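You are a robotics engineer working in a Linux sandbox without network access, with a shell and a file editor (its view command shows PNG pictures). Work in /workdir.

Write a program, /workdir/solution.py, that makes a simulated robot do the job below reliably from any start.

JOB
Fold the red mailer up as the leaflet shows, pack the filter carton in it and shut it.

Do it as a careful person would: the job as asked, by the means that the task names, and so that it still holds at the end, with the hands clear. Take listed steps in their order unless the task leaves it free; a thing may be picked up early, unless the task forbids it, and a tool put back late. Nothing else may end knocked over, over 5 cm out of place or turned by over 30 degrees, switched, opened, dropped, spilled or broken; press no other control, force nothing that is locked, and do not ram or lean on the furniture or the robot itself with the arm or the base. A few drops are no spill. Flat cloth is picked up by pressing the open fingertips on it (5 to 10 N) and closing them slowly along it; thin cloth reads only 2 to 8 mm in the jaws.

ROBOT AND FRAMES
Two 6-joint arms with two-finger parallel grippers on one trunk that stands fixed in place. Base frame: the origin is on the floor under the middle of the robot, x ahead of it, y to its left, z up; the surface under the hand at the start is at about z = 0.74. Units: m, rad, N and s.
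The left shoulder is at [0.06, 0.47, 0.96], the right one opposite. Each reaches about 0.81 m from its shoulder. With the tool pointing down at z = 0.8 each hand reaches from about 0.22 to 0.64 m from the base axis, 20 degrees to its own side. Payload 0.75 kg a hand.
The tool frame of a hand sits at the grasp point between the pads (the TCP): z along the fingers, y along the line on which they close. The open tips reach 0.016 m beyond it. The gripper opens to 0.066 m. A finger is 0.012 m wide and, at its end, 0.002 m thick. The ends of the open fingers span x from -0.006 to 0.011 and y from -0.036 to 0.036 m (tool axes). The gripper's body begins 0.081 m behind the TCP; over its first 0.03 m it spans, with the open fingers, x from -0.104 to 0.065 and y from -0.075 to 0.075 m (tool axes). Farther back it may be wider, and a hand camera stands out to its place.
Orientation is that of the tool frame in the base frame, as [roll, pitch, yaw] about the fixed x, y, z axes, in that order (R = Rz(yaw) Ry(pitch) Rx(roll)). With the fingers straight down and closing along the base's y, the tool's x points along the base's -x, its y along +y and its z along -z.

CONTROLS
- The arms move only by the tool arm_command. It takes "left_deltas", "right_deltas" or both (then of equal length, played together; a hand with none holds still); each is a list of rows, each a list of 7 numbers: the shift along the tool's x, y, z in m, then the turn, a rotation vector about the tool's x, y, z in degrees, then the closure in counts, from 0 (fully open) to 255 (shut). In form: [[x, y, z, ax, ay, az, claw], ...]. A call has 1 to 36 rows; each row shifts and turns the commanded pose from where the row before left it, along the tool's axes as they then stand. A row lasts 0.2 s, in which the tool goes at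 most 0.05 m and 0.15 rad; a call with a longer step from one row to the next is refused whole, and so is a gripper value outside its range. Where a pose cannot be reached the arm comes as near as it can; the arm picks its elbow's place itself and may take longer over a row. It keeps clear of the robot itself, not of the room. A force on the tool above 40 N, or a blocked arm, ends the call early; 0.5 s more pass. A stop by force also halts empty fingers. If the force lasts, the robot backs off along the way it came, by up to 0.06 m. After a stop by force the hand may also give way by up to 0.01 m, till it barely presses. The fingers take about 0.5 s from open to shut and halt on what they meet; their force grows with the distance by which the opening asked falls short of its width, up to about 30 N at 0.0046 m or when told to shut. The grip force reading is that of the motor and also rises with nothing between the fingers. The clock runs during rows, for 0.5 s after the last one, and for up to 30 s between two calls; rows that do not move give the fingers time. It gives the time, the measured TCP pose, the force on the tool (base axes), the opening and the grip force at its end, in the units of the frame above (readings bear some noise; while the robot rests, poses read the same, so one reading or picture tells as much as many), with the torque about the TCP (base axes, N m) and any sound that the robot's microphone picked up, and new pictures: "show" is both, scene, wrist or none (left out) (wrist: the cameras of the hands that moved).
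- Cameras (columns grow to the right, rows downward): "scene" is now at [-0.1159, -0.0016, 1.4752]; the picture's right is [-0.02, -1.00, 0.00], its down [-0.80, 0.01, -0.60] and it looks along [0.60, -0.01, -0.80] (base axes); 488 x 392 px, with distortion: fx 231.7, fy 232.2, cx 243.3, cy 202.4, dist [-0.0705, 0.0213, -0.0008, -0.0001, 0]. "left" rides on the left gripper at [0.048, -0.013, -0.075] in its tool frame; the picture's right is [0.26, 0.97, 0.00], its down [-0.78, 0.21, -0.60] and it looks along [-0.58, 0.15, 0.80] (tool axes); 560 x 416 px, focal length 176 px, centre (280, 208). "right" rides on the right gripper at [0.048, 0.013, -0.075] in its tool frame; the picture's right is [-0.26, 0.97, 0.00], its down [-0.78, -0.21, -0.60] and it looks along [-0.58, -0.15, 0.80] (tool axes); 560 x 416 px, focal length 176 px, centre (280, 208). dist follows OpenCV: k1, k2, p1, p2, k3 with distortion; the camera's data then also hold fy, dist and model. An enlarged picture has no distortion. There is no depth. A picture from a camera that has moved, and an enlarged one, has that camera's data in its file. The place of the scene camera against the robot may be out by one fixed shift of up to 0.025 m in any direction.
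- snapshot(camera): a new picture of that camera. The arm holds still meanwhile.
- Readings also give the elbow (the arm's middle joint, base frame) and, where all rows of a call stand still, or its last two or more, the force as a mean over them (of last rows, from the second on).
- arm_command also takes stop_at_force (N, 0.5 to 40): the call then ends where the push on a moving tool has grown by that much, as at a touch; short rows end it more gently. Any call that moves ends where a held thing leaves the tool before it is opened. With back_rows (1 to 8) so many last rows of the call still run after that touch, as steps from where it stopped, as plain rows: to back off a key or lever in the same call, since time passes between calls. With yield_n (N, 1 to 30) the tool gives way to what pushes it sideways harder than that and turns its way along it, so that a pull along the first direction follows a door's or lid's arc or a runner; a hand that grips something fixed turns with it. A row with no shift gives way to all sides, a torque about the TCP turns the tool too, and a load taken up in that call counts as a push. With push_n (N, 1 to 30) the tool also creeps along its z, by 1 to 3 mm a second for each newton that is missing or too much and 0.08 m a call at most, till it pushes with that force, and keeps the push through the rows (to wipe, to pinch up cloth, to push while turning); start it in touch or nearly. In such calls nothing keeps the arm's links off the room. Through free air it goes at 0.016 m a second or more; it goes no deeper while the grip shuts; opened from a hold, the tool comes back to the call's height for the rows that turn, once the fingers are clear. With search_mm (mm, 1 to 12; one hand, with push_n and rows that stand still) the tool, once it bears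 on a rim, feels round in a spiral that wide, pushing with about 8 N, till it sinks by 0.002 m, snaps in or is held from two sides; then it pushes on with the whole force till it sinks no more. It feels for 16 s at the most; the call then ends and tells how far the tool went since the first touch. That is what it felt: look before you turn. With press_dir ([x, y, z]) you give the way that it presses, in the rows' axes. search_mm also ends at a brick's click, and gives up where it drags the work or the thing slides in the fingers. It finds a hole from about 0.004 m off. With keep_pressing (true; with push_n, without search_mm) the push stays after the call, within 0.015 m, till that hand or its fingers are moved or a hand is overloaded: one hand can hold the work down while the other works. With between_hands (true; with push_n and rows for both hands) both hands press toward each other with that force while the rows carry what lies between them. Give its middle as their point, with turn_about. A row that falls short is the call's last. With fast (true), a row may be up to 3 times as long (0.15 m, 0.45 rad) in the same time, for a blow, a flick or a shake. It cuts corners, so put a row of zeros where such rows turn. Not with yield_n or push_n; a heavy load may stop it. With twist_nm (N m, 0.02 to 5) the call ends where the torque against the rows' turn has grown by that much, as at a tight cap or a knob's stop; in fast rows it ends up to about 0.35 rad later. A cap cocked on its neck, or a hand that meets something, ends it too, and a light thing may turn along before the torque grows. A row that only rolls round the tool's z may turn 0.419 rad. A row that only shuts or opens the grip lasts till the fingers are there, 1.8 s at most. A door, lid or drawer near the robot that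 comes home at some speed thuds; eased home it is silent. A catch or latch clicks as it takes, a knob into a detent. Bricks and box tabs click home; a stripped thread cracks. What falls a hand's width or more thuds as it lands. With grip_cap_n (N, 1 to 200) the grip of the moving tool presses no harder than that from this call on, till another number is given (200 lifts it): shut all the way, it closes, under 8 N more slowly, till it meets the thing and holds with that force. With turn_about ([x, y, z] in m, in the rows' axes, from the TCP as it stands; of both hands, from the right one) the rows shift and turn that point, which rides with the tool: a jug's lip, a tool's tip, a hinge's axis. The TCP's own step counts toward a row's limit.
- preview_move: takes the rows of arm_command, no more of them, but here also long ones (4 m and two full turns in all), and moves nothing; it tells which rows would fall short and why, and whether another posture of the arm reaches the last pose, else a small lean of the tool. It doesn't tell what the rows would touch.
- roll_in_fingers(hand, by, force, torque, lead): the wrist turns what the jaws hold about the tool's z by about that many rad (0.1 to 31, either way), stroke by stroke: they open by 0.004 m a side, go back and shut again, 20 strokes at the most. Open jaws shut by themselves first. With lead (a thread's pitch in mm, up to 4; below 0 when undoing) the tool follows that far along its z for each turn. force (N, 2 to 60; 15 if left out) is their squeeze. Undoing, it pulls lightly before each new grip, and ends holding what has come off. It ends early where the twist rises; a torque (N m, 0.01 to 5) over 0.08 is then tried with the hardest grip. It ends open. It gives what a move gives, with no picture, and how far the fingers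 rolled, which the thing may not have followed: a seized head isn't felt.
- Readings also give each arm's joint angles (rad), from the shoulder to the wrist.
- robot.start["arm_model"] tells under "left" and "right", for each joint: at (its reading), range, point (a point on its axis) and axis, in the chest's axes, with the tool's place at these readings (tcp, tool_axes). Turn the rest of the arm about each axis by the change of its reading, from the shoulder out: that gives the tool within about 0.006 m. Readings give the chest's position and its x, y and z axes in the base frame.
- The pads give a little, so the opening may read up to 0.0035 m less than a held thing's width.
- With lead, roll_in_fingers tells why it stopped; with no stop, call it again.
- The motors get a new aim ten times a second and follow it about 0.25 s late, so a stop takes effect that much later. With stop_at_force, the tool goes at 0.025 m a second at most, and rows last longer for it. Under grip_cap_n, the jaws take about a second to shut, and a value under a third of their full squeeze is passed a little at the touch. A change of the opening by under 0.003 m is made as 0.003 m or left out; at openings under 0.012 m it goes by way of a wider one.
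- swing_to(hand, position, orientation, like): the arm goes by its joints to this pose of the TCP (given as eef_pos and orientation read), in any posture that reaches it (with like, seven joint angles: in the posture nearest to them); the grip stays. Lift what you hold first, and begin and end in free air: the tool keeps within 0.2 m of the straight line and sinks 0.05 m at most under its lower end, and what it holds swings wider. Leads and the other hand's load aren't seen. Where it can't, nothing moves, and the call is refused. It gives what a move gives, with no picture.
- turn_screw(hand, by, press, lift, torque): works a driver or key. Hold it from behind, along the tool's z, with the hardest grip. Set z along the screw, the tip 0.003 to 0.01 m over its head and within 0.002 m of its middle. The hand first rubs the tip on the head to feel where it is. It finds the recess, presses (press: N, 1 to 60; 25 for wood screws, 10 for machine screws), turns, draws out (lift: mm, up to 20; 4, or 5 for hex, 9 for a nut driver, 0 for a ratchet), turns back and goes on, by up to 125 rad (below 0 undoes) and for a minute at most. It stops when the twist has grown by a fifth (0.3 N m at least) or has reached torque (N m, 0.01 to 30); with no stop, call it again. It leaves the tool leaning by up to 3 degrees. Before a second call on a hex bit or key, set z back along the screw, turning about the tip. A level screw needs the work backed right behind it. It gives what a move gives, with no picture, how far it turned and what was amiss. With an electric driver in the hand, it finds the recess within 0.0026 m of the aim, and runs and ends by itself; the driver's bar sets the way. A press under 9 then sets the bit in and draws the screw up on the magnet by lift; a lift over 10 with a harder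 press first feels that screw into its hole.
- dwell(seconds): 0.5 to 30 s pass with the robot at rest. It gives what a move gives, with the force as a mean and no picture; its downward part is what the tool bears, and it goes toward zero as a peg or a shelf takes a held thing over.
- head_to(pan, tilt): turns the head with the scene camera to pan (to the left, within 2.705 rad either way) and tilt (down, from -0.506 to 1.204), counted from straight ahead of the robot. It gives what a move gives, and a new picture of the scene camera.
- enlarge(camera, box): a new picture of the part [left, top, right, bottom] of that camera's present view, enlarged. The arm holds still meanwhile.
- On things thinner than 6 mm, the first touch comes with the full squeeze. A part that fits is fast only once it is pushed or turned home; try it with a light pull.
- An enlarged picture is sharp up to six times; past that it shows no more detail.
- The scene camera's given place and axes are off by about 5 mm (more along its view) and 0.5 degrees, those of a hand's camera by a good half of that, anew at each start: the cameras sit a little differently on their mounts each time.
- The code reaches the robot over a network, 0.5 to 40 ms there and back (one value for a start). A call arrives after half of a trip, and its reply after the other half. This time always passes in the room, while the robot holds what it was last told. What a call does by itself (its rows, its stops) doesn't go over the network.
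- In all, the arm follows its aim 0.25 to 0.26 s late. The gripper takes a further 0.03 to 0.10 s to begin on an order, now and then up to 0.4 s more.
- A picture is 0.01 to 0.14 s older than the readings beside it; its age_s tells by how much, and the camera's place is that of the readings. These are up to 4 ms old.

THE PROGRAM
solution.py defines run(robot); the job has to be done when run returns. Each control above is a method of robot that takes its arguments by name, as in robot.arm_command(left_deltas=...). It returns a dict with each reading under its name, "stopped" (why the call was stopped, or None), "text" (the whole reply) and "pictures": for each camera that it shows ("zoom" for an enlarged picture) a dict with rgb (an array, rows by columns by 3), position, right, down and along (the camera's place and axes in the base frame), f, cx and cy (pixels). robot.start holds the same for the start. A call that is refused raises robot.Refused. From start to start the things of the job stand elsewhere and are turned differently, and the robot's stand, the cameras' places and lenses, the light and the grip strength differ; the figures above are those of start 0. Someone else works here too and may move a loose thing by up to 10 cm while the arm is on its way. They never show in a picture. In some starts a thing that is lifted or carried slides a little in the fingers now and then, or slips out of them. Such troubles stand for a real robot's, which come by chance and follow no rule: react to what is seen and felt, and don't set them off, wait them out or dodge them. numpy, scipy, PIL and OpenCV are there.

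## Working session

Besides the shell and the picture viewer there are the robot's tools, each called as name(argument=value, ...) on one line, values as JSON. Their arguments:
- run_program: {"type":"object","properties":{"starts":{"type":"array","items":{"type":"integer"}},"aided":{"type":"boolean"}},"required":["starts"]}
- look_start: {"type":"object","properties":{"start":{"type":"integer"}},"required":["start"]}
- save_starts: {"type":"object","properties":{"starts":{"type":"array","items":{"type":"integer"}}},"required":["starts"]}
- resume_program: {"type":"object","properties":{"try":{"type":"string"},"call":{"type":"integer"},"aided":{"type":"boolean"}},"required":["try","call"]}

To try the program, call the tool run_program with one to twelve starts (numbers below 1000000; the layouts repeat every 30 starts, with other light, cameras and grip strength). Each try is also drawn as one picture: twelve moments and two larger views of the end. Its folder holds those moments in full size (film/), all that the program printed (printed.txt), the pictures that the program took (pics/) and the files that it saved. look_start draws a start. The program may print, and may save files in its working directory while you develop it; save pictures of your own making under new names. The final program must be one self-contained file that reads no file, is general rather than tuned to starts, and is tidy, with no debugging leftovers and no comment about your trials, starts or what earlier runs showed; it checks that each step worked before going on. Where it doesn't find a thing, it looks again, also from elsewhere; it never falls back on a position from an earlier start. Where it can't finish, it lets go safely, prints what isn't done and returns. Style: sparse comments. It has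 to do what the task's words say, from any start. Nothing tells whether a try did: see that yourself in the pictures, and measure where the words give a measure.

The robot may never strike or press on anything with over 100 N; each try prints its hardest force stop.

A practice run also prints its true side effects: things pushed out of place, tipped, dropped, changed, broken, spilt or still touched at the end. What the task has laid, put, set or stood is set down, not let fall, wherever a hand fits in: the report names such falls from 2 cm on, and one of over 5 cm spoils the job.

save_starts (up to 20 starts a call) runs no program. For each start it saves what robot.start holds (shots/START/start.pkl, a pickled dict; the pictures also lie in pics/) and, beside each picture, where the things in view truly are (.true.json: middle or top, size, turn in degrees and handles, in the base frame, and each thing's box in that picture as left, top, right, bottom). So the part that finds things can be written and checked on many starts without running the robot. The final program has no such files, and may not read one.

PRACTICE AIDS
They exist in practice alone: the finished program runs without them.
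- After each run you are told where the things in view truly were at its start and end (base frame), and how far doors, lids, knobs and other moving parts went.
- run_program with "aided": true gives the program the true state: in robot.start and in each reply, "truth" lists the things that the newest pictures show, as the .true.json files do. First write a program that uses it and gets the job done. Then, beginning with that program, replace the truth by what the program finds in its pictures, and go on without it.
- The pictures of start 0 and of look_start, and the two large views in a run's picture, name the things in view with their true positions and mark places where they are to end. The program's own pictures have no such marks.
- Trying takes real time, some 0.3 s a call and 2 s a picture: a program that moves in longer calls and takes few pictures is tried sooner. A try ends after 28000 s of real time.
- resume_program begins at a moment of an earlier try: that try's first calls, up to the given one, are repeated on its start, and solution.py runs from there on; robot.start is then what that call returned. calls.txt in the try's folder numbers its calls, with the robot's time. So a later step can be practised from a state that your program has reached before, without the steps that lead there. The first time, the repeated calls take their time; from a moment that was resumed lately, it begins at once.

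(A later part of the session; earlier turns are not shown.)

```bash
cd /workdir && cat src/a_base.py src/b_arm.py
```

```text
"""Folds the red mailer, packs the filter carton in it and shuts it.

Lengths are in mm. Joint angles are in rad, all other angles in degrees.
The mailer's frame has its origin under the middle of the floor, x along the
long side and y toward the lid.
"""
import re
from collections import namedtuple
from functools import cached_property

import cv2
import numpy as np
from scipy import ndimage
from scipy.optimize import least_squares
from scipy.spatial import cKDTree
from scipy.spatial.transform import Rotation

TABLE = 740.0
EX, EY, EZ = np.eye(3)


class Failure(Exception):
    """A step could not be done."""


class Stopped(Failure):
    """A move ended early, so that the step has to be tried again."""


def vec(*values):
    return np.array(values, float)


def unit(v):
    return np.asarray(v, float) / np.linalg.norm(v)


def sin(deg):
    return np.sin(np.radians(deg))


def cos(deg):
    return np.cos(np.radians(deg))


def wrap(deg):
    return (deg + 180.0) % 360.0 - 180.0


def turn(rotvec):
    return cv2.Rodrigues(np.array(rotvec, float))[0]


def about(axis, deg):
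    return turn(unit(axis) * np.radians(deg))


def rotvec_of(R):
    return Rotation.from_matrix(R).as_rotvec()


class Pose:
    """A rigid transform."""

    def __init__(self, p=(0, 0, 0), R=np.eye(3)):
        self.p, self.R = np.array(p, float), np.array(R, float)

    def __matmul__(self, other):
        return Pose(self.p + self.R @ other.p, self.R @ other.R)

    def __call__(self, points):
        return np.asarray(points, float) @ self.R.T + self.p

    def inv(self):
        return Pose(-self.R.T @ self.p, self.R.T)

    def moved(self, shift):
        return Pose(self.p + shift, self.R)

    def toward(self, other, part):
        step = turn(part * rotvec_of(self.R.T @ other.R))
        return Pose(self.p + part * (other.p - self.p), self.R @ step)

    def twist(self):
        return np.r_[self.p, rotvec_of(self.R)]

    @property
    def yaw(self):
        return np.degrees(np.arctan2(self.R[1, 0], self.R[0, 0]))


def small_pose(twist):
    return Pose(twist[:3], turn(twist[3:]))


def on_table(x, y, yaw):
    return Pose((x, y, TABLE), about(EZ, yaw))


def axes(along, closing):
    """The hand's axes for fingers that point along one direction and close along another."""
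    z = unit(along)
    y = unit(closing - z * np.dot(closing, z))
    return np.column_stack([np.cross(y, z), y, z])


DOWN = axes(-EZ, EY)


# ---------------------------------------------------------------- the arms

UPPER_ARM = vec(59.5, 0, 300)
FOREARM, WRIST_TO_TCP = 300.0, 199.7
TIP = Pose((3.5, 0, 16))  # midway between the ends of the fingers
OPEN = 66.0
STIFFNESS = vec(150, 330, 280, 30, 90, 15)  # N m / rad
DROOP = np.radians([0, 0.2, 0.12, 0.6, 0.2, 1.4])  # per N m of gravity
PLAY = np.radians([0.19, 0.47, 0.43, 0.16, 0.24, 0.18])  # half the band in which friction holds a joint
PLAY_PER_LOAD = np.radians([0, 0.087, 0, 0, 0, 0])
ROW_TIME, MAX_ROWS = 0.2, 36
READY = vec(0, 0, 1.5, 0, 1.5, 0)


def block(*spans, step=12.0):
    """Points on the faces of a box."""
    ticks = [np.linspace(a, b, max(2, int((b - a) / step) + 2)) for a, b in spans]
    grid = np.stack(np.meshgrid(*ticks), -1).reshape(-1, 3)
    return grid[np.any((grid == grid.min(0)) | (grid == grid.max(0)), axis=1)]


# The hand's shape, counted from the fingertips.
PALM = np.concatenate([block((-29, 22), (-75, 75), (-127, -97)), block((-108, -29), (-21, 21), (-156, -97)),
                       block((27, 62), (-25, 25), (-116, -81)), block((-29, 22), (-30, 30), (-230, -127), step=20)])
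FINGER = np.array([(x, y, -back) for back, e in ((b, min(b, 70)) for b in range(0, 98, 6))
                   for x in np.linspace(-4.8 - 0.31 * e, 4.9 + 0.2 * e, 3) for y in (0, 2 + 0.4 * e)])

# A point of a path: the pose of the fingertips, their opening and the force they exert.
Way = namedtuple("Way", "pose gap push", defaults=(None, (0, 0, 0)))


class Arm:
    """One arm: its kinematics, its calibration and what its motors were last told."""

    def __init__(self, name, start):
        self.name = name
        self.sign = 1 if name == "right" else -1
        model = start["arm_model"][name]
        self.shoulder = 1000 * (vec(*model["point"][1]) + start["chest position"])
        self.limits = np.delete(model["range"], 2, axis=0)
        self.stand, self.offsets, self.hand, self.lens = Pose(), np.zeros(6), TIP, None
        self.gap, self.push = OPEN, np.zeros(3)
        self.read(start)
        self.lose_aim()

    def chain(self, q):
        """The joints' axes, a point on each, and the TCP, as the motors count them."""
        spin = EZ * self.sign
        R, joint_axes, frames = np.eye(3), [], []
        for axis, angle in zip((spin, EY, EY, spin, EY, spin), q):
            joint_axes.append(R @ axis)
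            R = R @ turn(axis * angle)
            frames.append(R)
        elbow = self.shoulder + frames[1] @ UPPER_ARM
        wrist = elbow + frames[2][:, 2] * FOREARM
        points = [self.shoulder, self.shoulder, elbow, wrist, wrist, wrist]
        return np.array(joint_axes), np.array(points), Pose(wrist + R[:, 2] * WRIST_TO_TCP, R)

    def forward(self, q):
        return self.chain(q)[2]

    def inverse(self, tcp, near, flips=(1, -1)):
        w = tcp.p - tcp.R[:, 2] * WRIST_TO_TCP - self.shoulder
        upper, bend = np.linalg.norm(UPPER_ARM), np.arctan2(UPPER_ARM[0], UPPER_ARM[2])
        elbow = np.arccos(np.clip((w @ w - upper**2 - FOREARM**2) / (2 * upper * FOREARM), -1, 1))
        heading = np.arctan2(w[1], w[0])
        lean = np.arctan2(np.hypot(w[0], w[1]), w[2])
        lean -= np.arctan2(FOREARM * np.sin(elbow), upper + FOREARM * np.cos(elbow))
        M = (turn(EZ * heading) @ turn(EY * (lean + elbow))).T @ tcp.R
        options = []
        for flip in flips:
            q = vec(self.sign * heading, lean - bend, elbow + bend,
                    self.sign * np.arctan2(flip * M[1, 2], flip * M[0, 2]),
                    flip * np.arccos(np.clip(M[2, 2], -1, 1)),
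                    self.sign * np.arctan2(flip * M[2, 1], -flip * M[2, 0]))
            options.append(near + (q - near + np.pi) % (2 * np.pi) - np.pi)
        return min(options, key=lambda q: np.abs(q - near).sum())

    def flange(self, q):
        return self.stand @ self.forward(q + self.offsets)

    def joints_for(self, pose, near=READY):
        tcp = self.stand.inv() @ pose @ self.hand.inv()
        return self.inverse(tcp, near + self.offsets, (1,)) - self.offsets

    def hull(self, q, gap):
        """Points on the fingers, and points on the rest of the hand and on the forearm."""
        _, points, tcp = self.chain(q + self.offsets)
        hand = self.stand @ tcp @ self.hand
        forearm = np.linspace(points[3], points[2], 12)[:, None] + 25 * np.r_[np.eye(3), -np.eye(3)]
        fingers = np.concatenate([(FINGER + EY * gap / 2) * (1, s, 1) for s in (-1, 1)])
        return hand(fingers), np.concatenate([hand(PALM), self.stand(forearm.reshape(-1, 3))])

    def margin(self, q):
        """How far the joints are from their ends and from a straight elbow."""
        return min((q - self.limits[:, 0]).min(), (self.limits[:, 1] - q).min(), q[2] - 0.22)

    @property
    def pose(self):
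        return self.flange(self.q) @ self.hand

    def sag(self, q):
        """How far gravity draws each joint from its aim, and the joint's play."""
        joint_axes, points, tcp = self.chain(q)
        shoulder, elbow, wrist = points[1:4]
        masses = ((1, 0.80, shoulder + 0.68 * (elbow - shoulder)),
                  (2, 0.73, elbow + 0.62 * (wrist - elbow)),
                  (5, 0.76, tcp((-12, 0, -110))))
        torque = np.zeros(6)
        for last, mass, centre in masses:
            lever = np.cross(joint_axes, centre - points)[:last + 1, 2]
            torque[:last + 1] -= 9.8e-3 * mass * lever
        return DROOP * torque, PLAY + PLAY_PER_LOAD * np.abs(torque)

    def aim_for(self, q, direction, push):
        """The aim that takes the joints to q, moving in the given directions and exerting a force."""
        droop, play = self.sag(q)
        joint_axes, points, tcp = self.chain(q)
        torque = 1e-3 * np.cross(joint_axes, tcp(TIP.p) - points) @ push
        return q - droop + direction * play + torque / STIFFNESS

    def read(self, reply):
        rough = np.delete(reply[self.name + "_joint angles"], 2)
        R = Rotation.from_euler("xyz", reply[self.name + "_orientation"]).as_matrix()
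        self.tcp = Pose(1000 * vec(*reply[self.name + "_eef_pos"]), R)
        self.q = self.inverse(self.tcp, rough)
        self.width = 1000 * reply[self.name + "_width"]

    def lose_aim(self):
        """Start afresh from the measured pose where the commanded one isn't known."""
        self.aim = self.q - self.sag(self.q)[0]
        self.direction, self.push, self.doubt = np.zeros(6), np.zeros(3), 1.0
        self.goal = self.q.copy()

    def expected(self, q, aims):
        """Where the joints come to rest in free air after these aims."""
        for aim in aims:
            droop, play = self.sag(q)
            q = np.clip(q, aim + droop - play, aim + droop + play)
        return q


def between(route, step):
    return [a + (b - a) * k / count for a, b in zip(route, route[1:])
            for count in [int(np.abs(b - a).max() / step) + 1] for k in range(1, count + 1)]


class Rig:
    """Moves the arms along paths, making up for their sag and friction."""

    def __init__(self, robot):
        self.robot = robot
        self.left, self.right = Arm("left", robot.start), Arm("right", robot.start)
        self.arms = (self.left, self.right)
        self.reply, self.sounds, self.carrying = robot.start, [], None

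    def other(self, arm):
        return self.left if arm is self.right else self.right

    def take(self, reply):
        self.reply = reply
        self.sounds = self.sounds + re.findall(r"\w+", str(reply.get("heard", "")))
        for arm in self.arms:
            arm.read(reply)
        return reply

    def move(self, paths, speed=120.0, free=False, **options):
        """Plays one path for each given arm, point by point in step with each other.

        With free, the hands touch nothing heavy, so the miss at the end tells about the aim.
        """
        steps = {arm: [] for arm in paths}
        last = {arm: Way(arm.flange(arm.goal) @ arm.hand, arm.gap, arm.push) for arm in paths}
        for k in range(max(map(len, paths.values()))):
            ways = {arm: path[min(k, len(path) - 1)] for arm, path in paths.items()}
            count = max(self.rows_between(last[arm].pose, ways[arm].pose, speed) for arm in paths)
            for arm, way in ways.items():
                way = Way(way.pose, last[arm].gap if way.gap is None else way.gap, vec(*way.push))
                for part in np.arange(1, count + 1) / count:
                    near = steps[arm][-1][0] if steps[arm] else arm.goal
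                    q = arm.joints_for(last[arm].pose.toward(way.pose, part), near)
                    steps[arm].append((q, way.gap, last[arm].push + part * (way.push - last[arm].push)))
                last[arm] = way
        return self.play(steps, free, lead=speed < 100, **options)

    def swing(self, arm, route, speed=0.7, **options):
        """Takes an arm through free air from one set of joints to the next."""
        joints = between([arm.goal, *route], speed * ROW_TIME) + route[-1:] * (3 if "show" in options else 0)
        return self.play({arm: [(q, arm.gap, np.zeros(3)) for q in joints]}, True, **options)

    @staticmethod
    def rows_between(a, b, speed):
        angle = np.linalg.norm(rotvec_of(a.R.T @ b.R))
        by_turn = angle / min(0.12, speed * ROW_TIME / 110)
        return int(max(np.linalg.norm(b.p - a.p) / (speed * ROW_TIME), by_turn) - 1e-6) + 1

    def play(self, steps, free, lead=False, **options):
        for arm, path in steps.items():
            if min(arm.margin(q) for q, _, _ in path) < 0.02:
                raise Stopped(f"the {arm.name} arm cannot reach where it has to go")
        rows = {arm: [] for arm in steps}
        now = {arm: (arm.goal, arm.direction, arm.gap, arm.push) for arm in steps}
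        for k in range(len(next(iter(steps.values())))):
            turned = {arm: np.where(np.abs(path[k][0] - now[arm][0]) > 4e-4,
                                    np.sign(path[k][0] - now[arm][0]), now[arm][1]) for arm, path in steps.items()}
            # Joints that reverse first take up their play, while the hand stands still.
            if lead and any(np.any((turned[a] != now[a][1])[1:3] & (np.abs(steps[a][k][0] - now[a][0])[1:3] > 3e-3))
                            for a in steps):
                for arm, (q, _, gap, push) in now.items():
                    rows[arm].append((arm.aim_for(q, turned[arm], push), gap))
            for arm, path in steps.items():
                q, gap, push = path[k]
                rows[arm].append((arm.aim_for(q, turned[arm], push), gap))
                now[arm] = (q, turned[arm], gap, push)
        expected = {arm: arm.expected(arm.q, [aim for aim, _ in rows[arm]]) for arm in steps}
        for arm, state in now.items():
            arm.goal, arm.direction, arm.gap, arm.push = state
        self.send(rows, options)
        for arm in steps:
            if free and not arm.push.any():
                miss = arm.q - expected[arm]
                arm.aim = arm.aim + arm.doubt * miss
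                arm.doubt = max(0.35, 0.7 * arm.doubt)
        return self.reply

    def send(self, rows, options):
        deltas, source = {arm: [] for arm in rows}, []
        for k in range(len(next(iter(rows.values())))):
            spans = {arm: (arm.forward(arm.aim), arm.forward(path[k][0])) for arm, path in rows.items()}
            twists = [(a.inv() @ b).twist() for a, b in spans.values()]
            parts = int(max(max(np.linalg.norm(t[:3]) / 48, np.linalg.norm(t[3:]) / 0.145) for t in twists)) + 1
            source += [k] * parts
            for arm, (a, b) in spans.items():
                arm.aim, gap = rows[arm][k]
                claw = float(np.clip(255 * (1 - gap / OPEN), 0, 255))
                for i in range(parts):
                    t = (a.toward(b, i / parts).inv() @ a.toward(b, (i + 1) / parts)).twist()
                    deltas[arm].append([*map(float, t[:3] / 1000), *map(float, np.degrees(t[3:])), claw])
        for first in range(0, len(source), MAX_ROWS):
            call = {arm.name + "_deltas": d[first:first + MAX_ROWS] for arm, d in deltas.items()}
            extra = {k: v for k, v in options.items() if k != "show" or first + MAX_ROWS >= len(source)}
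            reply = self.take(self.robot.arm_command(**call, **extra))
            short = [f"{key}: {reply[key]}" for key in reply if " hand " in key and "row" in str(reply[key])]
            # A flap that slides out between the fingers ends the call too, and that does no harm.
            slid = re.search(r"row (\d+).*left the tool", reply["stopped"] or "")
            if slid and not self.carrying:
                for arm in rows:
                    arm.aim, arm.doubt = arm.q - arm.sag(arm.q)[0], 1.0
                k = source[min(first + int(slid.group(1)), len(source)) - 1]
                return self.send({arm: path[k:] for arm, path in rows.items()}, options)
            if reply["stopped"] or short:
                for arm in self.arms:
                    if reply["stopped"] or any(text.startswith(arm.name) for text in short):
                        arm.lose_aim()
                raise Stopped(reply["stopped"] or short[0])
```

```bash
cd /workdir && cat src/c_model.py src/d_vision.py
```

```text
# ---------------------------------------------------------------- the mailer

CARD = 2.7  # thickness
HALF_X, HALF_Y, WALL = 88.4, 51.5, 53.0
CARTON = vec(50, 100, 28)

# A panel as it lies in the flat blank: the point and the axis of its crease, and its corners.
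# cuts lists the sides, by their first corner, that are the blank's outline, slits those cut within it.
Panel = namedtuple("Panel", "parent pivot axis corners cuts slits", defaults=((),))


def symmetric(half):
    return half + [(-x, y) for x, y in reversed(half)]


def blank():
    panels = {
        "floor": Panel(None, None, None, symmetric([(88.4, -51.5), (88.4, 51.5)]), ()),
        "front": Panel("floor", (0, -51.5), -EX, symmetric([(8, -96), (11, -104.5), (85.6, -104.5), (85.6, -51.5)]),
                       (1, 5), (0, 6, 7)),
        "back": Panel("floor", (0, 51.5), EX, symmetric([(85.6, 51.5), (85.6, 104.6)]), ()),
        "lid": Panel("back", (0, 104.6), EX, symmetric([(77.7, 104.6), (77.7, 204.3)]), ()),
        "tuck": Panel("lid", (0, 204.3), EX,
                      symmetric([(72.4, 204.3), (72.4, 227.3), (71, 236.3), (66.5, 244), (59, 249.4), (50, 250.8)]),
                      tuple(range(11))),
    }
    ear = [(85, 54.7), (128.8, 54.8), (132.4, 58.4), (132.4, 86.7), (107.4, 101), (85, 102.3)]
    wing = [(77, 107.3), (88.2, 110.1), (99.7, 117.9), (110.8, 131.7), (120.9, 148.6), (120.9, 182), (77, 197.6)]
    for s in (-1, 1):
        sided = {
            "front ear": ("front", 85, [(x, -y) for x, y in ear], (1, 2, 3, 4), (0,)),
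            "back ear": ("back", 85, ear, (1, 2, 3, 4), (0,)),
            "outer": ("floor", 88.4, [(88.4, -52.7), (141.4, -52.7), (141.4, 52.7), (88.4, 52.7)], (), (0, 2)),
            "top": (("outer", s), 141.4, [(141.4, -48.7), (148.2, -48.4), (148.2, 48.4), (141.4, 48.7)], (0, 2)),
            "inner": (("top", s), 148.2,
                      [(148.2, -48.4), (199.3, -45.7), (199.3, -12), (199.3, 12), (199.3, 45.7), (148.2, 48.4)],
                      (0, 1, 3, 4)),
            "wing": ("lid", 77, wing, tuple(range(6))),
        }
        for name, (parent, x, corners, *sides) in sided.items():
            panels[name, s] = Panel(parent, (s * x, 0), -s * EY, [(s * a, b) for a, b in corners], *sides)
    return panels


PANELS = blank()
CREASES = [name for name in PANELS if name != "floor"]


def placed(angles):
    """Where each panel's flat coordinates lie in the mailer's frame, z = 0 in the middle of the card."""
    frames = {}
    for name, panel in PANELS.items():
        if panel.parent is None:
            frames[name] = Pose((0, 0, CARD / 2))
        else:
            R, pivot = turn(panel.axis * np.radians(angles.get(name, 0.0))), vec(*panel.pivot, 0)
            frames[name] = frames[panel.parent] @ Pose(pivot - R @ pivot, R)
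    return frames


def rim(name, sides, spacing=3.0):
    """Points along sides of a panel, each with a point further along and one further out."""
    corners = np.c_[PANELS[name].corners, np.zeros(len(PANELS[name].corners))]
    out = []
    for i in sides:
        a, b = corners[i], corners[(i + 1) % len(corners)]
        along = unit(b - a)
        outward = np.cross(along, EZ)
        outward *= np.sign(outward @ ((a + b) / 2 - corners.mean(0)))
        count = max(1, int(np.linalg.norm(b - a) / spacing))
        for part in (np.arange(count) + 0.5) / count:
            p = a + part * (b - a)
            out.append([p, p + along, p + outward])
    return np.array(out).reshape(-1, 3, 3)


def face(name, spacing):
    """Points all over a panel."""
    corners = np.float32(PANELS[name].corners)
    grid = block(*zip(corners.min(0), corners.max(0)), (0, 0), step=spacing)
    inside = [cv2.pointPolygonTest(corners, (x, y), True) > -0.1 for x, y, _ in grid]
    return np.concatenate([np.unique(grid[inside], axis=0), np.c_[corners, np.zeros(len(corners))]])


def facets(corners, thickness, cuts=()):
    """The faces of a slab, as corners and outward normal, and whether each is a cut edge."""
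    flat, lift = np.c_[corners, np.zeros(len(corners))], EZ * thickness / 2
    out = [(flat + lift, EZ, False), (flat - lift, -EZ, False)]
    for i, (a, b) in enumerate(zip(flat, np.roll(flat, -1, 0))):
        normal = unit(np.cross(b - a, EZ))
        normal *= np.sign(normal @ (a - flat.mean(0)))
        out.append((np.array([a + lift, b + lift, b - lift, a - lift]), normal, i in cuts))
    return out


FACES = {name: face(name, 6.0) for name in PANELS}
FACETS = {name: facets(panel.corners, CARD, panel.cuts + panel.slits) for name, panel in PANELS.items()}
RIMS = {name: np.concatenate([rim(name, range(len(panel.corners))) + EZ * z for z in (-CARD / 2, CARD / 2)])
        for name, panel in PANELS.items()}
FLAT_RIM = np.concatenate([rim(name, panel.cuts) for name, panel in PANELS.items()]) + EZ * CARD


def finger_rim():
    """The outlines of the open fingers' ends as a hand's camera sees them, in the tool's frame."""
    out = []
    for s in (-1, 1):
        for a, b, outward in (((-1.3, 33, 16), (8.4, 33, 16), EZ), ((-1.3, 33, 16), (-8, 34.7, -4), -EX),
                              ((8.4, 35.3, 16), (12.6, 43.5, -4), EX + s * EY)):
            a, b = vec(*a) * (1, s, 1), vec(*b) * (1, s, 1)
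            out += [[p, p + unit(b - a), p + outward] for p in np.linspace(a, b, 12)[2:-2]]
    return np.array(out)


# ---------------------------------------------------------------- pictures

class View:
    """A picture without distortion, and the camera that took it."""

    def __init__(self, picture, pose=None):
        self.rgb = cv2.GaussianBlur(picture["rgb"].astype(np.float32), (0, 0), 0.7)
        self.red = self.rgb[..., 0] - 1.25 * self.rgb[..., 1]
        self.f, self.centre = picture["f"], vec(picture["cx"], picture["cy"]) - 0.5
        R = Rotation.from_matrix(np.column_stack([picture[k] for k in ("right", "down", "along")])).as_matrix()
        self.told = Pose(1000 * vec(*picture["position"]), R)
        self.pose = pose or self.told

    def pixels(self, local):
        return self.centre + self.f * local[..., :2] / np.maximum(local[..., 2:], 1.0)

    def project(self, points):
        return self.pixels(self.pose.inv()(points))

    @staticmethod
    def sample(image, uv):
        return ndimage.map_coordinates(image, [uv[..., 1], uv[..., 0]], order=1, cval=np.nan)

    def from_above(self, xs, ys, z):
        grid = np.stack([*np.meshgrid(xs, ys), np.full((len(ys), len(xs)), z)], -1)
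        uv = self.project(grid).astype(np.float32)
        return cv2.remap(self.rgb, uv[..., 0], uv[..., 1], cv2.INTER_LINEAR)

    def steps(self, image, uv, normals, reach):
        """How much an image falls at each half pixel along the normals, and how bright it is to either side."""
        line = uv[:, None] + np.arange(-reach - 3, reach + 3.1, 0.5)[:, None] * normals[:, None]
        values, light = self.sample(image, line), np.nan_to_num(self.sample(self.rgb[..., 0], line))
        return np.nan_to_num(values[:, 5:-7] - values[:, 7:-5]), light[:, :-12], light[:, 12:]

    @cached_property
    def evidence(self):
        """From 1 for red card to -1 for anything else that is bright; 0 where the black robot is in the way."""
        r, g = self.rgb[..., 0], self.rgb[..., 1]
        red = (r > 1.75 * g) & (r > 20)
        if not red.any():
            return np.zeros(red.shape, np.float32)
        hue = g / np.maximum(r, 1)
        return np.clip((1.55 - hue / np.median(hue[red])) / 0.3, -1, 1) * (red | (r > 0.55 * np.median(r[red])))

    @cached_property
    def bench(self):
        """The colour of the wood."""
        wood = self.rgb[(self.rgb[..., 0] < 1.6 * self.rgb[..., 1]) & (self.rgb[..., 2] < 0.85 * self.rgb[..., 1])]
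        return np.median(wood[wood[:, 0] > 0.6 * np.percentile(wood[:, 0], 90)], axis=0) if len(wood) else np.ones(3)

    def carton_edges(self, uv, normals, reach):
        return self.steps(self.rgb[..., 2] - self.rgb[..., 0] * self.bench[2] / self.bench[0], uv, normals, reach)[0]

    def card_edges(self, uv, normals, reach):
        fall, inside, outside = self.steps(self.red, uv, normals, reach)
        return fall * (outside > 0.7 * inside)  # a black finger in front of the card makes no edge

    def fold_edges(self, uv, normals, reach):
        return self.steps(self.red, uv, normals, reach)[0]

    def finger_edges(self, uv, normals, reach):
        return self.steps(-self.rgb[..., 0], uv, normals, reach)[0]


def outward_normals(uv):
    along = uv[:, 1] - uv[:, 0]
    normals = np.c_[along[:, 1], -along[:, 0]]
    normals /= np.maximum(np.linalg.norm(normals, axis=1, keepdims=True), 1e-9)
    return normals * np.where(((uv[:, 2] - uv[:, 0]) * normals).sum(1) < 0, -1, 1)[:, None]


def strongest(profiles, reach):
    """The offset in pixels and the height of each profile's peak."""
    i, k = np.arange(len(profiles)), np.clip(profiles.argmax(1), 1, profiles.shape[1] - 2)
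    a, b, c = profiles[i, k - 1], profiles[i, k], profiles[i, k + 1]
    return 0.5 * (k + np.clip(0.5 * (a - c) / np.minimum(a - 2 * b + c, -1e-6), -1, 1)) - reach, b


Fit = namedtuple("Fit", "x hits information")


def fit_edges(view, edges, model, spread, reaches, start=None):
    """Finds the x for which model(x), rim points in the camera's frame, lies on the picture's edges."""
    spread = np.asarray(spread, float)
    x = np.zeros(len(spread)) if start is None else np.array(start, float)
    for reach in reaches:
        local = model(x)
        uv = view.pixels(local)
        normals = outward_normals(uv)
        offset, height = strongest(edges(uv[:, 0], normals, reach), reach)
        seen = (height > max(4.0, 0.25 * np.percentile(height, 90))) & (local[:, 0, 2] > 20)
        J = np.stack([((view.pixels(model(x + d)[:, 0]) - uv[:, 0]) * normals).sum(1) / d.sum()
                      for d in np.diag(spread * 1e-3)], 1)
        step, scale = np.zeros(len(x)), max(reach / 6, 0.5)
        for _ in range(8):
            weight = seen / (1 + ((offset - J @ step) / scale) ** 2) / scale**2
            information = J.T @ (J * weight[:, None])
            step = np.linalg.solve(information + np.diag(spread**-2), J.T @ (weight * offset) - x / spread**2)
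        x = x + step
    return Fit(x, seen & (np.abs(offset - J @ step) < 1.0), information)


def wood_or_red(rgb):
    """1 for red card, -1 for the bench and other bright things, 0 for what is dark or unseen."""
    r, g = rgb[..., 0], rgb[..., 1]
    red = (r > 1.75 * g) & (r > 30)
    bright = ~red & (r > 0.7 * np.median(r[red])) if red.any() else ~red
    return red.astype(np.float32) - bright


def shadow(angles, pose, eye, origin, cell, size):
    """The mailer's outline as it is seen from the eye against the bench."""
    mask = np.zeros((size, size), np.uint8)
    for name, frame in placed(angles).items():
        corners = (pose @ frame)(np.c_[PANELS[name].corners, np.zeros(len(PANELS[name].corners))])
        flat = eye + (corners - eye) * ((TABLE - eye[2]) / (corners[:, 2:] - eye[2]))
        cv2.fillPoly(mask, [np.round(((flat[:, :2] - origin) / cell + size // 2) * 8).astype(np.int32)], 1, shift=3)
    return mask


def search_mailer(view, angles, around, yaws, reach):
    """The pose on the bench at which the mailer's outline covers the red best, and how well."""
    cell, size = 3.0, 201
    half = size // 2 + int(reach / cell)
    ticks = np.arange(-half, half + 1) * cell
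    ground = wood_or_red(view.from_above(around[0] + ticks, around[1] + ticks, TABLE))
    best = (-np.inf, None)
    for yaw in yaws:
        mask = shadow(angles, on_table(*around[:2], yaw), view.pose.p, around[:2], cell, size)
        border = cv2.dilate(mask, np.ones((9, 9), np.uint8)) - mask
        scores = cv2.matchTemplate(ground, mask.astype(np.float32) - border, cv2.TM_CCORR)
        _, score, _, at = cv2.minMaxLoc(scores)
        shift = (vec(*at) - int(reach / cell)) * cell
        best = max(best, (score / mask.sum(), on_table(*(around[:2] + shift), yaw)), key=lambda b: b[0])
    return best


def camera_from_blank(view, mailer, spread, reaches):
    """The camera's pose from the outline of the flat blank."""
    local = (view.pose.inv() @ mailer)(FLAT_RIM)
    fit = fit_edges(view, view.card_edges, lambda x: small_pose(x).inv()(local), spread, reaches)
    return view.pose @ small_pose(fit.x), fit


def blank_from_camera(view, mailer, reaches):
    def model(x):
        return (view.pose.inv() @ mailer @ Pose((x[0], x[1], 0), about(EZ, x[2])))(FLAT_RIM)

    fit = fit_edges(view, view.card_edges, model, (20, 20, 10), reaches)
    return mailer @ Pose((*fit.x[:2], 0), about(EZ, fit.x[2])), fit


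def fit_arm(arm, shots, mailer, mount):
    """Fits the arm's stand, its joint offsets and its camera's mount to pictures of the flat blank."""
    spread = np.r_[[15] * 3, np.radians([0.7] * 3), np.radians([1, 1, 1, 3, 3, 3]), [5] * 3, np.radians([1] * 3)]
    floor = np.diag(np.r_[[0.3] * 3, np.radians([0.06] * 3)] ** 2)

    def adopt(x):
        arm.stand = Pose(mailer.p) @ small_pose(x[:6]) @ Pose(-mailer.p)
        arm.offsets, arm.lens = x[6:12], mount @ small_pose(x[12:])

    def misses(x):
        adopt(x)
        return np.concatenate([w @ ((arm.flange(q) @ arm.lens).inv() @ seen).twist() for q, seen, w in found]
                              + [x / spread])

    x, found = np.zeros(18), []
    wide, narrow = (30, 30, 20, 20, 12, 8, 5, 3, 3), (12, 8, 5, 3, 3)
    for reaches in (wide, wide, narrow):
        adopt(x)
        found = []
        for q, view in shots:
            view.pose = arm.flange(q) @ arm.lens
            seen, fit = camera_from_blank(view, mailer, np.r_[[15] * 3, np.radians([5] * 3)], reaches)
            if fit.hits.sum() > 100:
                cover = 4 * np.linalg.inv(fit.information + 1e-6 * np.eye(6)) + floor
                found.append((q, seen, np.linalg.cholesky(np.linalg.inv(cover)).T))
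        if len(found) < 3:
            return False
        x = least_squares(misses, x, x_scale=spread, loss="soft_l1", max_nfev=25).x
    left_over = np.linalg.norm(misses(x)[:-18].reshape(-1, 6), axis=1)
    arm.quality = np.round(left_over, 1)
    return np.sum(left_over < 7) >= 6


def fit_fingers(arm, views, mount):
    """Finds the fingertips against the hand's camera."""
    view = views[0]
    view.rgb = np.median([v.rgb for v in views], axis=0)
    local, points = mount.inv(), finger_rim()
    fit = fit_edges(view, view.finger_edges, lambda x: local(points + x), [4] * 3, (12, 12, 8, 5, 3, 3))
    arm.hand = arm.lens @ local @ Pose(fit.x) @ TIP
    return fit.hits.mean() > 0.7


def render(view, pose, angles):
    """Where a camera would see the mailer's red faces, and the mailer's inverse depth, at twice the picture's size."""
    red, near = np.zeros((2, *(2 * n for n in view.red.shape)), np.float32)
    for name, frame in placed(angles).items():
        local = view.pose.inv() @ pose @ frame
        for corners, normal, cut in FACETS[name]:
            corners, normal = local(corners), local.R @ normal
            uv = 2 * view.pixels(corners) + 0.5
            low, high = (np.clip(e, 0, red.shape[::-1]).astype(int) for e in (uv.min(0), uv.max(0) + 2))
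            if normal @ corners[0] > -1 or np.any(high <= low):
                continue
            mask = cv2.fillPoly(np.zeros((high - low)[::-1], np.uint8), [np.int32((uv - low) * 16)], 1, shift=4)
            x, y = ((np.arange(low[k], high[k]) / 2 - 0.25 - view.centre[k]) / view.f for k in (0, 1))
            depth = (normal[0] * x + normal[1] * y[:, None] + normal[2]) / (normal @ corners[0])
            depth = np.minimum(depth, 1 / corners[:, 2].min())
            window = np.s_[low[1]:high[1], low[0]:high[0]]
            front = (mask > 0) & (depth > near[window])
            near[window][front], red[window][front] = depth[front], not cut
    return red, near


def visible_rims(view, pose, angles):
    """For each panel, the rim points at which the camera sees the red end, turned away from the red."""
    red, near = render(view, pose, angles)
    found = {}
    for name, frame in placed(angles).items():
        local, points = view.pose.inv() @ pose @ frame, RIMS[name].copy()
        across = np.cross(points[:, 1] - points[:, 0], points[:, 0] - local.inv().p)
        across /= np.linalg.norm(across, axis=1, keepdims=True)
        points[:, 2] = points[:, 0] + across
        seen = local(points)
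        uv = view.pixels(seen)
        line = uv[:, None, 0] + vec(-2.5, -1.2, 0, 1.2, 2.5)[:, None] * outward_normals(uv)[:, None]
        colour = view.sample(red, 2 * line + 0.5)
        step = colour[:, 1] - colour[:, 3]
        points[step < 0, 2] -= 2 * across[step < 0]
        in_front = view.sample(near, 2 * line[:, 2] + 0.5) < 1 / (seen[:, 0, 2] - 4)
        broad = np.where(step > 0, colour[:, 0], colour[:, 4]) > 0.8
        in_sight = np.abs(view.sample(view.evidence, line[:, ::4])).sum(1) > 0
        found[name] = points[in_front & broad & in_sight & (np.abs(step) > 0.8)]
    return found, red


def agreement(view, pose, angles):
    """How well the mailer's faces and edges explain the picture."""
    rims, red = visible_rims(view, pose, angles)
    uv = view.project(np.concatenate([(pose @ frame)(rims[name]) for name, frame in placed(angles).items()]))
    heights = view.fold_edges(uv[:, 0], outward_normals(uv), 1).max(1, initial=0)
    edges = np.minimum(8 * heights / max(view.red[::4, ::4].max(), 1), 1) - 0.5
    return edges.sum() + 0.15 * (cv2.resize(red, None, fx=0.5, fy=0.5) * view.evidence).sum()


Sight = namedtuple("Sight", "score pose angles hits")


def best_of(sights):
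    return max(sights, key=lambda sight: sight.score)


def fit_mailer(view, pose, angles, loose, reaches):
    """Fits the mailer's pose to a picture, and by a few degrees its loose creases."""
    def state(x):
        bent = {name: angles[name] + by for name, by in zip(loose, x[3:])}
        return pose @ Pose((x[0], x[1], 0), about(EZ, x[2])), {**angles, **bent}

    def model(x):
        there, bent = state(x)
        local = view.pose.inv() @ there
        return np.concatenate([(local @ frame)(rims[name]) for name, frame in placed(bent).items()])

    x = np.zeros(3 + len(loose))
    for reach in reaches:
        rims, _ = visible_rims(view, *state(x))
        if sum(map(len, rims.values())) < 30:
            return Sight(-np.inf, pose, angles, 0.0)
        x, hits, _ = fit_edges(view, view.fold_edges, model, [10, 10, 5] + [1.5] * len(loose), (reach,), x)
    return Sight(agreement(view, *state(x)), *state(x), hits.mean())


def scan_crease(view, sight, crease, loose):
    """Tries a crease at all of its angles."""
    options = [{**sight.angles, crease: angle} for angle in np.arange(-6, 125, 3.0)]
    scores = np.array([agreement(view, sight.pose, angles) for angles in options])
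    peaks = [k for k in np.argsort(-scores) if scores[k] == scores[max(k - 2, 0):k + 3].max()]
    return best_of([sight] + [fit_mailer(view, sight.pose, options[k], loose, (4, 3, 2)) for k in peaks[:3]])


def search_carton(view, around, reach, bottom=TABLE):
    """The pose at which the white carton with its red band fits best, and how well."""
    cell, half = 2.5, 38
    ticks = np.arange(-half - int(reach / cell), half + int(reach / cell) + 1) * cell
    r, g, b = view.from_above(around[0] + ticks, around[1] + ticks, bottom + CARTON[2]).transpose(2, 0, 1)
    red = r > 1.6 * g
    lit = red | (g > 0.5 * view.bench[1])
    white, red = (np.float32(lit * (2.0 * it - 1)) for it in (b > 1.2 * r * view.bench[2] / view.bench[0], red))
    cells = np.stack(np.meshgrid(*[np.arange(-half, half + 1) * cell] * 2), -1)
    foot = (view.pose.p - around)[:2] * CARTON[2] / (view.pose.p[2] - bottom)
    out_of_reach = around[0] + ticks[half:-half] > 625
    best = (-np.inf, None)
    for yaw in np.arange(0, 360, 6):
        layers = np.array([(cells - foot * part) @ about(EZ, yaw)[:2, :2] for part in np.linspace(0, 1, 6)])
        beyond = (np.abs(layers) - CARTON[:2] / 2).max(-1)
        band, outside = (beyond[0] < 0) & (layers[0, ..., 1] > CARTON[1] / 2 - 17), beyond.min(0)
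        body, band, ring = (np.float32(m / m.sum()) for m in ((outside < 0) & ~band, band, (outside > 0) & (outside < 10)))
        scores = cv2.matchTemplate(white, body - ring, cv2.TM_CCORR) + cv2.matchTemplate(red, band / 3, cv2.TM_CCORR)
        _, score, _, at = cv2.minMaxLoc(scores - 2 * out_of_reach)
        pose = Pose((*(around[:2] + ticks[half:][list(at)]), bottom), about(EZ, yaw))
        best = max(best, (score, pose), key=lambda found: found[0])
    return best


def fit_carton(view, pose):
    """Fits the carton's outline to a picture. Returns its pose and the share of the outline that was seen."""
    corners = block(*zip(CARTON * (-0.5, -0.5, 0), CARTON * (0.5, 0.5, 1)), step=200)
    ring = corners[cv2.convexHull(np.float32(view.project(pose(corners))), returnPoints=False)[:, 0]]
    points = np.array([[p, p + unit(b - a), 2 * p - corners.mean(0)] for a, b in zip(ring, np.roll(ring, 1, 0))
                       for p in np.linspace(a, b, int(np.linalg.norm(b - a) / 3))[1:-1]])

    def moved(x):
        return pose @ Pose((x[0], x[1], 0), about(EZ, x[2]))

    fit = fit_edges(view, view.carton_edges, lambda x: (view.pose.inv() @ moved(x))(points), (4, 4, 3), (8, 5, 3, 3))
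    return moved(fit.x), fit.hits.mean()
```

```bash
cd /workdir && cat src/e_bench.py src/g_hands.py
```

```text
# ---------------------------------------------------------------- finding things

BENCH_MIDDLE = vec(420, -60, TABLE)


class Bench(Rig):
    """The robot with what it knows of its own errors and of the things in front of it."""

    def __init__(self, robot):
        super().__init__(robot)
        self.scene = self.eye = self.mailer = self.carton = None
        self.angles = dict.fromkeys(CREASES, 0.0)
        self.loose = list(CREASES)  # the creases that nothing holds yet
        self.untouched = False

    def body(self):
        """Points all over the mailer."""
        return np.concatenate([(self.mailer @ frame)(FACES[name]) for name, frame in placed(self.angles).items()])

    def clearance(self, arm):
        """A function that tells how far the arm at some joints is from the mailer, the other arm and the bench."""
        other = self.other(arm)
        things = [*other.hull(other.goal, other.gap)] + ([self.body()] if self.mailer else [])
        tree = cKDTree(np.concatenate(things))

        def measure(q):
            points = np.concatenate(arm.hull(q, arm.gap))
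            beside = (points[:, 0] < 235) | (np.abs(points[:, 1]) > 200)
            height = points[:, 2] - TABLE
            return min(tree.query(points, distance_upper_bound=40)[0].min(), (height - 35 * beside).min(),
                       np.maximum(605 + 0.2 * height - points[:, 0], height - 260).min(), 1000 * arm.margin(q) - 30)

        return measure

    def travel(self, arm, goal, **options):
        """Takes an arm to the given joints, lifting it and turning it aside as far as that is needed."""
        measure = self.clearance(arm)
        enough = min(25.0, measure(arm.goal), measure(goal)) - 3
        best = (-np.inf, None)
        for aside, lift in sorted(np.ndindex(5, 4), key=sum):
            detour = 0.14 * vec(-aside, -lift, 0, 0, 0, 0)
            route = [arm.goal + detour, goal + detour, goal] if detour.any() else [goal]
            best = max(best, (min(map(measure, between([arm.goal, *route], 0.06))), route), key=lambda b: b[0])
            if best[0] >= enough:
                break
        return self.swing(arm, best[1], **options)

    def park(self, *arms, gap=None):
        for arm in arms:
            rest = arm.joints_for(Pose((300, -arm.sign * 300, TABLE + 200), DOWN))
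            arm.gap = arm.gap if gap is None else gap
            if np.abs(rest - arm.goal).max() > 0.01:
                self.travel(arm, rest)

    def zoom(self, centre, radius):
        """An enlarged picture of the scene camera round a point."""
        local = (self.eye or self.scene.told).inv()(centre)
        u, v = self.scene.pixels(local)
        rows, columns = self.scene.red.shape
        half = np.clip(self.scene.f * radius / local[2], rows / 12, rows / 2) * vec(columns / rows, 1)
        middle = np.clip((u, v), half, vec(columns, rows) - half)
        box = [int(round(e)) for e in (*(middle - half), *(middle + half))]
        return View(self.robot.enlarge(camera="scene", box=box)["pictures"]["zoom"], self.eye)

    def find_blank(self):
        """Finds the flat blank and sets the scene camera right by it."""
        for pan, tilt in ((0.0, 0.98), (0.3, 0.9), (-0.3, 0.9)):
            self.scene = View(self.take(self.robot.head_to(pan=pan, tilt=tilt))["pictures"]["scene"])
            self.eye = None
            middle = vec(400, 0, TABLE)
            score, pose = search_mailer(self.zoom(middle, 380), {}, middle, np.arange(-180, 180, 4), 280)
            if score < 0.6:
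                continue
            view = self.zoom(pose((0, 50, 0)), 220)
            pose, _ = blank_from_camera(view, pose, (16, 12, 8, 6))
            eye, fit = camera_from_blank(view, pose, np.r_[[25] * 3, np.radians([1.5] * 3)], (10, 8, 5, 3, 3, 3))
            if fit.hits.mean() > 0.55:
                self.eye, self.mailer = eye, pose
                return
        raise Failure("the flat mailer was not found")

    def blank_has_moved(self):
        view = self.zoom(self.mailer((0, 50, 0)), 220)
        pose, fit = blank_from_camera(view, self.mailer, (5, 3, 3))
        return fit.hits.mean() < 0.4 or np.abs(pose(FLAT_RIM[:, 0]) - self.mailer(FLAT_RIM[:, 0])).max() > 1.0

    def calibrate(self, arm):
        """Looks at the blank from several postures to learn where the fingertips truly are."""
        target = self.mailer((0, 30, 0))
        home = np.degrees(np.arctan2(*(arm.shoulder - target)[1::-1]))
        shots = []
        for side, lean, distance, roll in ((0, 20, 150, 1.6), (45, 35, 130, 1.0), (55, 15, 110, 0.3),
                                           (10, 5, 120, -0.6), (-10, 30, 140, -1.5), (-55, 20, 110, -0.9),
                                           (-50, 40, 150, 0.0), (-20, 45, 160, 0.9), (0, 25, 100, 0.1)):
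            for ease in (0, 8, 16):
                heading = home - arm.sign * side
                back = vec(sin(lean + ease) * cos(heading), sin(lean + ease) * sin(heading), cos(lean + ease))
                q = arm.joints_for(Pose(target + distance * back, axes(-back, EY)))
                q[5] = roll
                if arm.margin(q) > 0.12:
                    reply = self.travel(arm, q, show="wrist")
                    view = View(reply["pictures"][arm.name])
                    mount = arm.tcp.inv() @ view.told
                    shots.append((arm.q, view))
                    break
        self.park(arm)
        return fit_arm(arm, shots, self.mailer, mount) and fit_fingers(arm, [view for _, view in shots], mount)

    def get_bearings(self):
        self.park(*self.arms, gap=OPEN)
        self.find_blank()
        self.note_found()
        for arm in self.arms:
            for _ in range(3):
                good = self.calibrate(arm)
                self.note_calibration(arm, good)
                if self.blank_has_moved():
                    self.look()
                elif good:
                    break
            else:
                raise Failure(f"the {arm.name} hand could not be measured against the mailer")

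    def views(self, centre, radius):
        """Pictures of a place: from the head, then a wider one with the arms aside, then from each hand."""
        yield self.zoom(centre, radius)
        self.park(*self.arms)
        yield self.zoom(centre, radius + 130)
        for arm in self.arms:
            back = unit(unit((arm.shoulder - centre) * (1, 1, 0)) + 1.2 * EZ)
            q = arm.joints_for(Pose(centre + 260 * back, axes(-back, EY)))
            if arm.lens and arm.margin(q) > 0.1:
                picture = self.travel(arm, q, show="wrist")["pictures"][arm.name]
                view = View(picture, arm.flange(arm.q) @ arm.lens)
                self.park(arm)
                yield view

    def framing(self):
        """The middle and the radius of a picture that shows the whole mailer."""
        local = self.eye.inv()(self.body())
        low, high = local.min(0), local.max(0)
        return self.eye((low + high) / 2), max((high - low)[:2] / (2.4, 2)) + 35

    def locate(self, view, angles, turns):
        """The mailer with these creases, where it should be or wherever it fits better."""
        _, pose = search_mailer(view, angles, self.mailer.p, self.mailer.yaw + turns, 130)
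        _, pose = search_mailer(view, angles, pose.p, pose.yaw + np.arange(-4, 5, 2), 30)
        return best_of(fit_mailer(view, guess, angles, (), (8, 5, 3)) for guess in (self.mailer, pose))

    def look(self, creases=(), before=None):
        """Finds where the mailer is now, and how far the given creases are folded."""
        turns = np.arange(-40, 41, 5)
        for view in self.views(*self.framing()):
            sight = best_of(self.locate(view, angles, turns) for angles in (self.angles, before) if angles)
            sight = fit_mailer(view, sight.pose, sight.angles, self.loose, (5, 3, 2))
            for crease in creases:
                sight = scan_crease(view, sight, crease, self.loose)
            self.note_sight(sight)
            if sight.hits > 0.72:
                self.mailer, self.angles, self.untouched = sight.pose, sight.angles, True
                return
            turns, creases = np.arange(-180, 180, 5), [*creases, *(c for c in self.loose if c not in creases)]
        raise Failure("the mailer was lost from sight")

    def watch_mailer(self):
        """A last look before the hands touch the mailer."""
        view = self.zoom(*self.framing())
        sight = self.locate(view, self.angles, np.arange(-40, 41, 5))
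        shift = np.linalg.norm((sight.pose @ self.mailer.inv())(self.body()) - self.body(), axis=1).max()
        if shift > 5 and sight.hits > 0.6 and sight.score > agreement(view, self.mailer, self.angles) + 50:
            self.mailer = sight.pose
            raise Stopped("the mailer was moved")

    def find_carton(self):
        """Finds the carton on the bench."""
        centre, reach = (self.carton.p, 130) if self.carton else (BENCH_MIDDLE - 150 * EY, 220)
        for view in self.views(centre, reach + 40):
            score, pose = search_carton(view, centre, reach)
            if score > 1.3:
                close = self.zoom(pose.p, 125)
                score, pose = search_carton(close, pose.p, 15)
                pose, hits = fit_carton(close, pose)
                self.note_carton(pose, score, hits)
                if score > 1.4 and hits > 0.3:
                    self.carton = pose
                    return
            centre, reach = BENCH_MIDDLE, 330
        raise Failure("the carton was not found")

    def watch_carton(self):
        """A last look before the fingers go down beside the carton."""
        pose, hits = fit_carton(self.zoom(self.carton.p, 125), self.carton)
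        self.note_carton(pose, 0, hits)
        if hits < 0.25 or np.linalg.norm(pose.p - self.carton.p) > 6:
            raise Stopped("the carton was moved")

    def carton_is_in(self):
        view = self.zoom(self.mailer((0, 20, 30)), 150)
        score, pose = search_carton(view, self.mailer.p, 60, TABLE + CARD)
        inside = self.mailer.inv() @ pose
        self.note("carton in the box %.2f %s %.0f" % (score, inside.p, inside.yaw))
        return score > 1.4 and abs(inside.p[0]) < 24 and abs(inside.p[1]) < 24 and abs(cos(inside.yaw)) < 0.45


# ---------------------------------------------------------------- hands at the mailer

TURNING_PLACE = vec(380, 25, TABLE)
BLANK_MIDDLE = vec(0, 40, CARD)
DRAG_FORCE = 8.0


def heading(azimuth):
    return vec(cos(azimuth), sin(azimuth), 0)


def leaning(azimuth, lean, camera):
    """The axes of a hand that leans toward one azimuth, with its large camera toward another."""
    back = heading(azimuth) * sin(lean) + EZ * cos(lean)
    tip = about(heading(azimuth + 90), lean)
    return axes(-back, tip @ heading(camera + 90))


def mirrored(pose, side):
    flip = np.diag([side, 1.0, 1.0])
    return Pose(flip @ pose.p, flip @ pose.R @ np.diag([1.0, side, 1.0]))


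class Hands(Bench):
    """Moves that are given in the mailer's frame."""

    def at(self, point, R, side=1):
        """A pose at the mailer, given for its right side."""
        return self.mailer @ mirrored(Pose(point, R), side)

    def direction(self, v, side=1):
        return self.mailer.R @ (v * vec(side, 1, 1))

    def arm_at(self, side):
        return self.right if side > 0 else self.left

    def planned(self, arm):
        return arm.flange(arm.goal) @ arm.hand

    def reach(self, poses, gap, back=40.0, up=50.0, watch=None):
        """Brings hands through free air to their poses."""
        for arm, pose in poses.items():
            arm.gap = gap
            self.travel(arm, arm.joints_for(pose.moved(EZ * up - pose.R[:, 2] * back)))
        if watch or self.untouched:
            self.untouched = False
            (watch or self.watch_mailer)()
        self.move({arm: [Way(pose)] for arm, pose in poses.items()}, 90, free=True)

    def press(self, poses, gap, force, **approach):
        """Sets fingertips down and presses."""
        self.reach({arm: pose.moved(EZ * 8) for arm, pose in poses.items()}, gap, **approach)
        self.move({arm: [Way(pose, None, -EZ * force * part) for part in (0, 0.5, 1)] for arm, pose in poses.items()}, 40)

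    def leave(self, *arms, back=40.0, up=50.0, gap=None):
        paths = {}
        for arm in arms:
            here = self.planned(arm)
            paths[arm] = [Way(here, gap), Way(here.moved(EZ * 6 - here.R[:, 2] * 6)),
                          Way(here.moved(EZ * up - here.R[:, 2] * back))]
        self.move(paths, 120, free=True)

    def drag(self, goal):
        """One stroke with fingertips on the flat blank, which is turned only where it has room all round.

        Returns where the blank should be then.
        """
        pivot = self.mailer(BLANK_MIDDLE)
        angle = wrap(goal.yaw - self.mailer.yaw)
        shift = ((TURNING_PLACE if abs(angle) > 20 else goal(BLANK_MIDDLE)) - pivot) * (1, 1, 0)
        if abs(angle) > 3 and np.linalg.norm(shift) < 35:
            angle /= np.ceil(abs(angle) / 62)
            there = Pose(pivot + shift, about(EZ, angle)) @ Pose(-pivot) @ self.mailer
            angle += np.clip(angle, -14, 14)
            spots = {arm: pivot - arm.sign * 84 * heading(90 - angle / 2) for arm in self.arms}
        else:
            there, angle, shift = self.mailer.moved(shift), 0.0, shift + 5 * unit(shift)
            spots = {self.right if pivot[1] + shift[1] / 2 < 0 else self.left: pivot}
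        poses = {arm: Pose(spot, leaning(-90 * arm.sign, 20, 0)) for arm, spot in spots.items()}
        self.press(poses, 0, DRAG_FORCE, back=0, up=60)
        paths = {arm: [] for arm in poses}
        for arm, pose in poses.items():
            for part in np.linspace(0, 1, 7)[1:]:
                now, then = (pivot + p * shift + about(EZ, p * angle) @ (pose.p - pivot) for p in (part, part - 0.01))
                paths[arm].append(Way(Pose(now, pose.R), None, DRAG_FORCE * (0.45 * unit(now - then) - EZ)))
        self.move(paths, 80)
        self.note('dragged %.0f %s' % (angle, shift), arm)
        self.leave(*poses, back=0, up=60)
        return there

    def grasp_front(self, side, x, radius, force):
        """The hand of one side takes the upright front wall. Returns its pose in the mailer's frame."""
        arm = self.arm_at(side)
        R = about(EX, (90 - self.angles["front"]) / 2) @ leaning(0, 15, 0)
        grip = mirrored(Pose(placed(self.angles)["front"]((x, -HALF_Y - radius, 0)), R), side)
        self.reach({arm: self.mailer @ grip}, 40, back=50, up=0)
        self.move({arm: [Way(self.mailer @ grip, 0)] * 5}, grip_cap_n=force)
        self.note("gripped", arm)
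        return grip

    def release(self, arm, gap=30, back=60):
        """Stops pressing, opens the fingers and draws them back."""
        here = Pose(arm.pose.p, self.planned(arm).R)
        self.move({arm: [Way(here), Way(here, gap), Way(here), Way(here), Way(here.moved(-here.R[:, 2] * back))]},
                  free=True, grip_cap_n=200)

    def steer(self, goal):
        """Slides the mailer to a pose, holding it by its upright front wall."""
        side = -1 if self.mailer.p[1] + goal.p[1] > 60 and goal.yaw < -70 else 1
        arm, wall = self.arm_at(side), placed(self.angles)["front"]((40, -HALF_Y - 34, 0))
        grip = mirrored(Pose(wall, leaning(-90, (90 - self.angles["front"]) / 2, 0)), side)
        self.reach({arm: self.mailer @ grip}, 40, back=50, up=0)
        self.move({arm: [Way(self.mailer @ grip, 0)] * 3}, grip_cap_n=15)
        self.note("gripped", arm)
        self.move({arm: [Way(self.mailer.toward(goal, part) @ grip) for part in np.linspace(0, 1, 7)[1:]]}, 90, free=True)
        self.note("steered", arm)
        self.release(arm)
        return goal

    def bring(self, goal, within):
        """Moves the mailer to a pose on the bench."""
        for stroke in range(20):
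            slack = within + max(stroke - 10, 0)
            if abs(wrap(goal.yaw - self.mailer.yaw)) < slack / 2.4 and np.linalg.norm(goal.p - self.mailer.p) < slack:
                return self.park(*self.arms)
            self.mailer = (self.steer if self.angles["front"] > 50 else self.drag)(goal)
            self.look()
        raise Failure("the mailer could not be moved to where the hands can work on it")

    def back_off(self):
        """Sets down what is carried, stops pressing, opens the fingers and draws both hands clear."""
        for arm in self.arms:
            for _ in range(3):
                try:
                    if self.carrying and arm.width > 40 and arm.gap == 0:
                        height = max(arm.pose.p[2] - self.carrying.p[2], 0)
                        self.move({arm: [Way(self.carrying.moved(EZ * height)), Way(self.carrying)]}, 60)
                    if arm.pose.p[2] < TABLE + 195:
                        self.release(arm, OPEN if arm.width > 1.2 else 0, 50)
                    break
                except Failure:
                    self.carrying = None
        self.carrying = None
```

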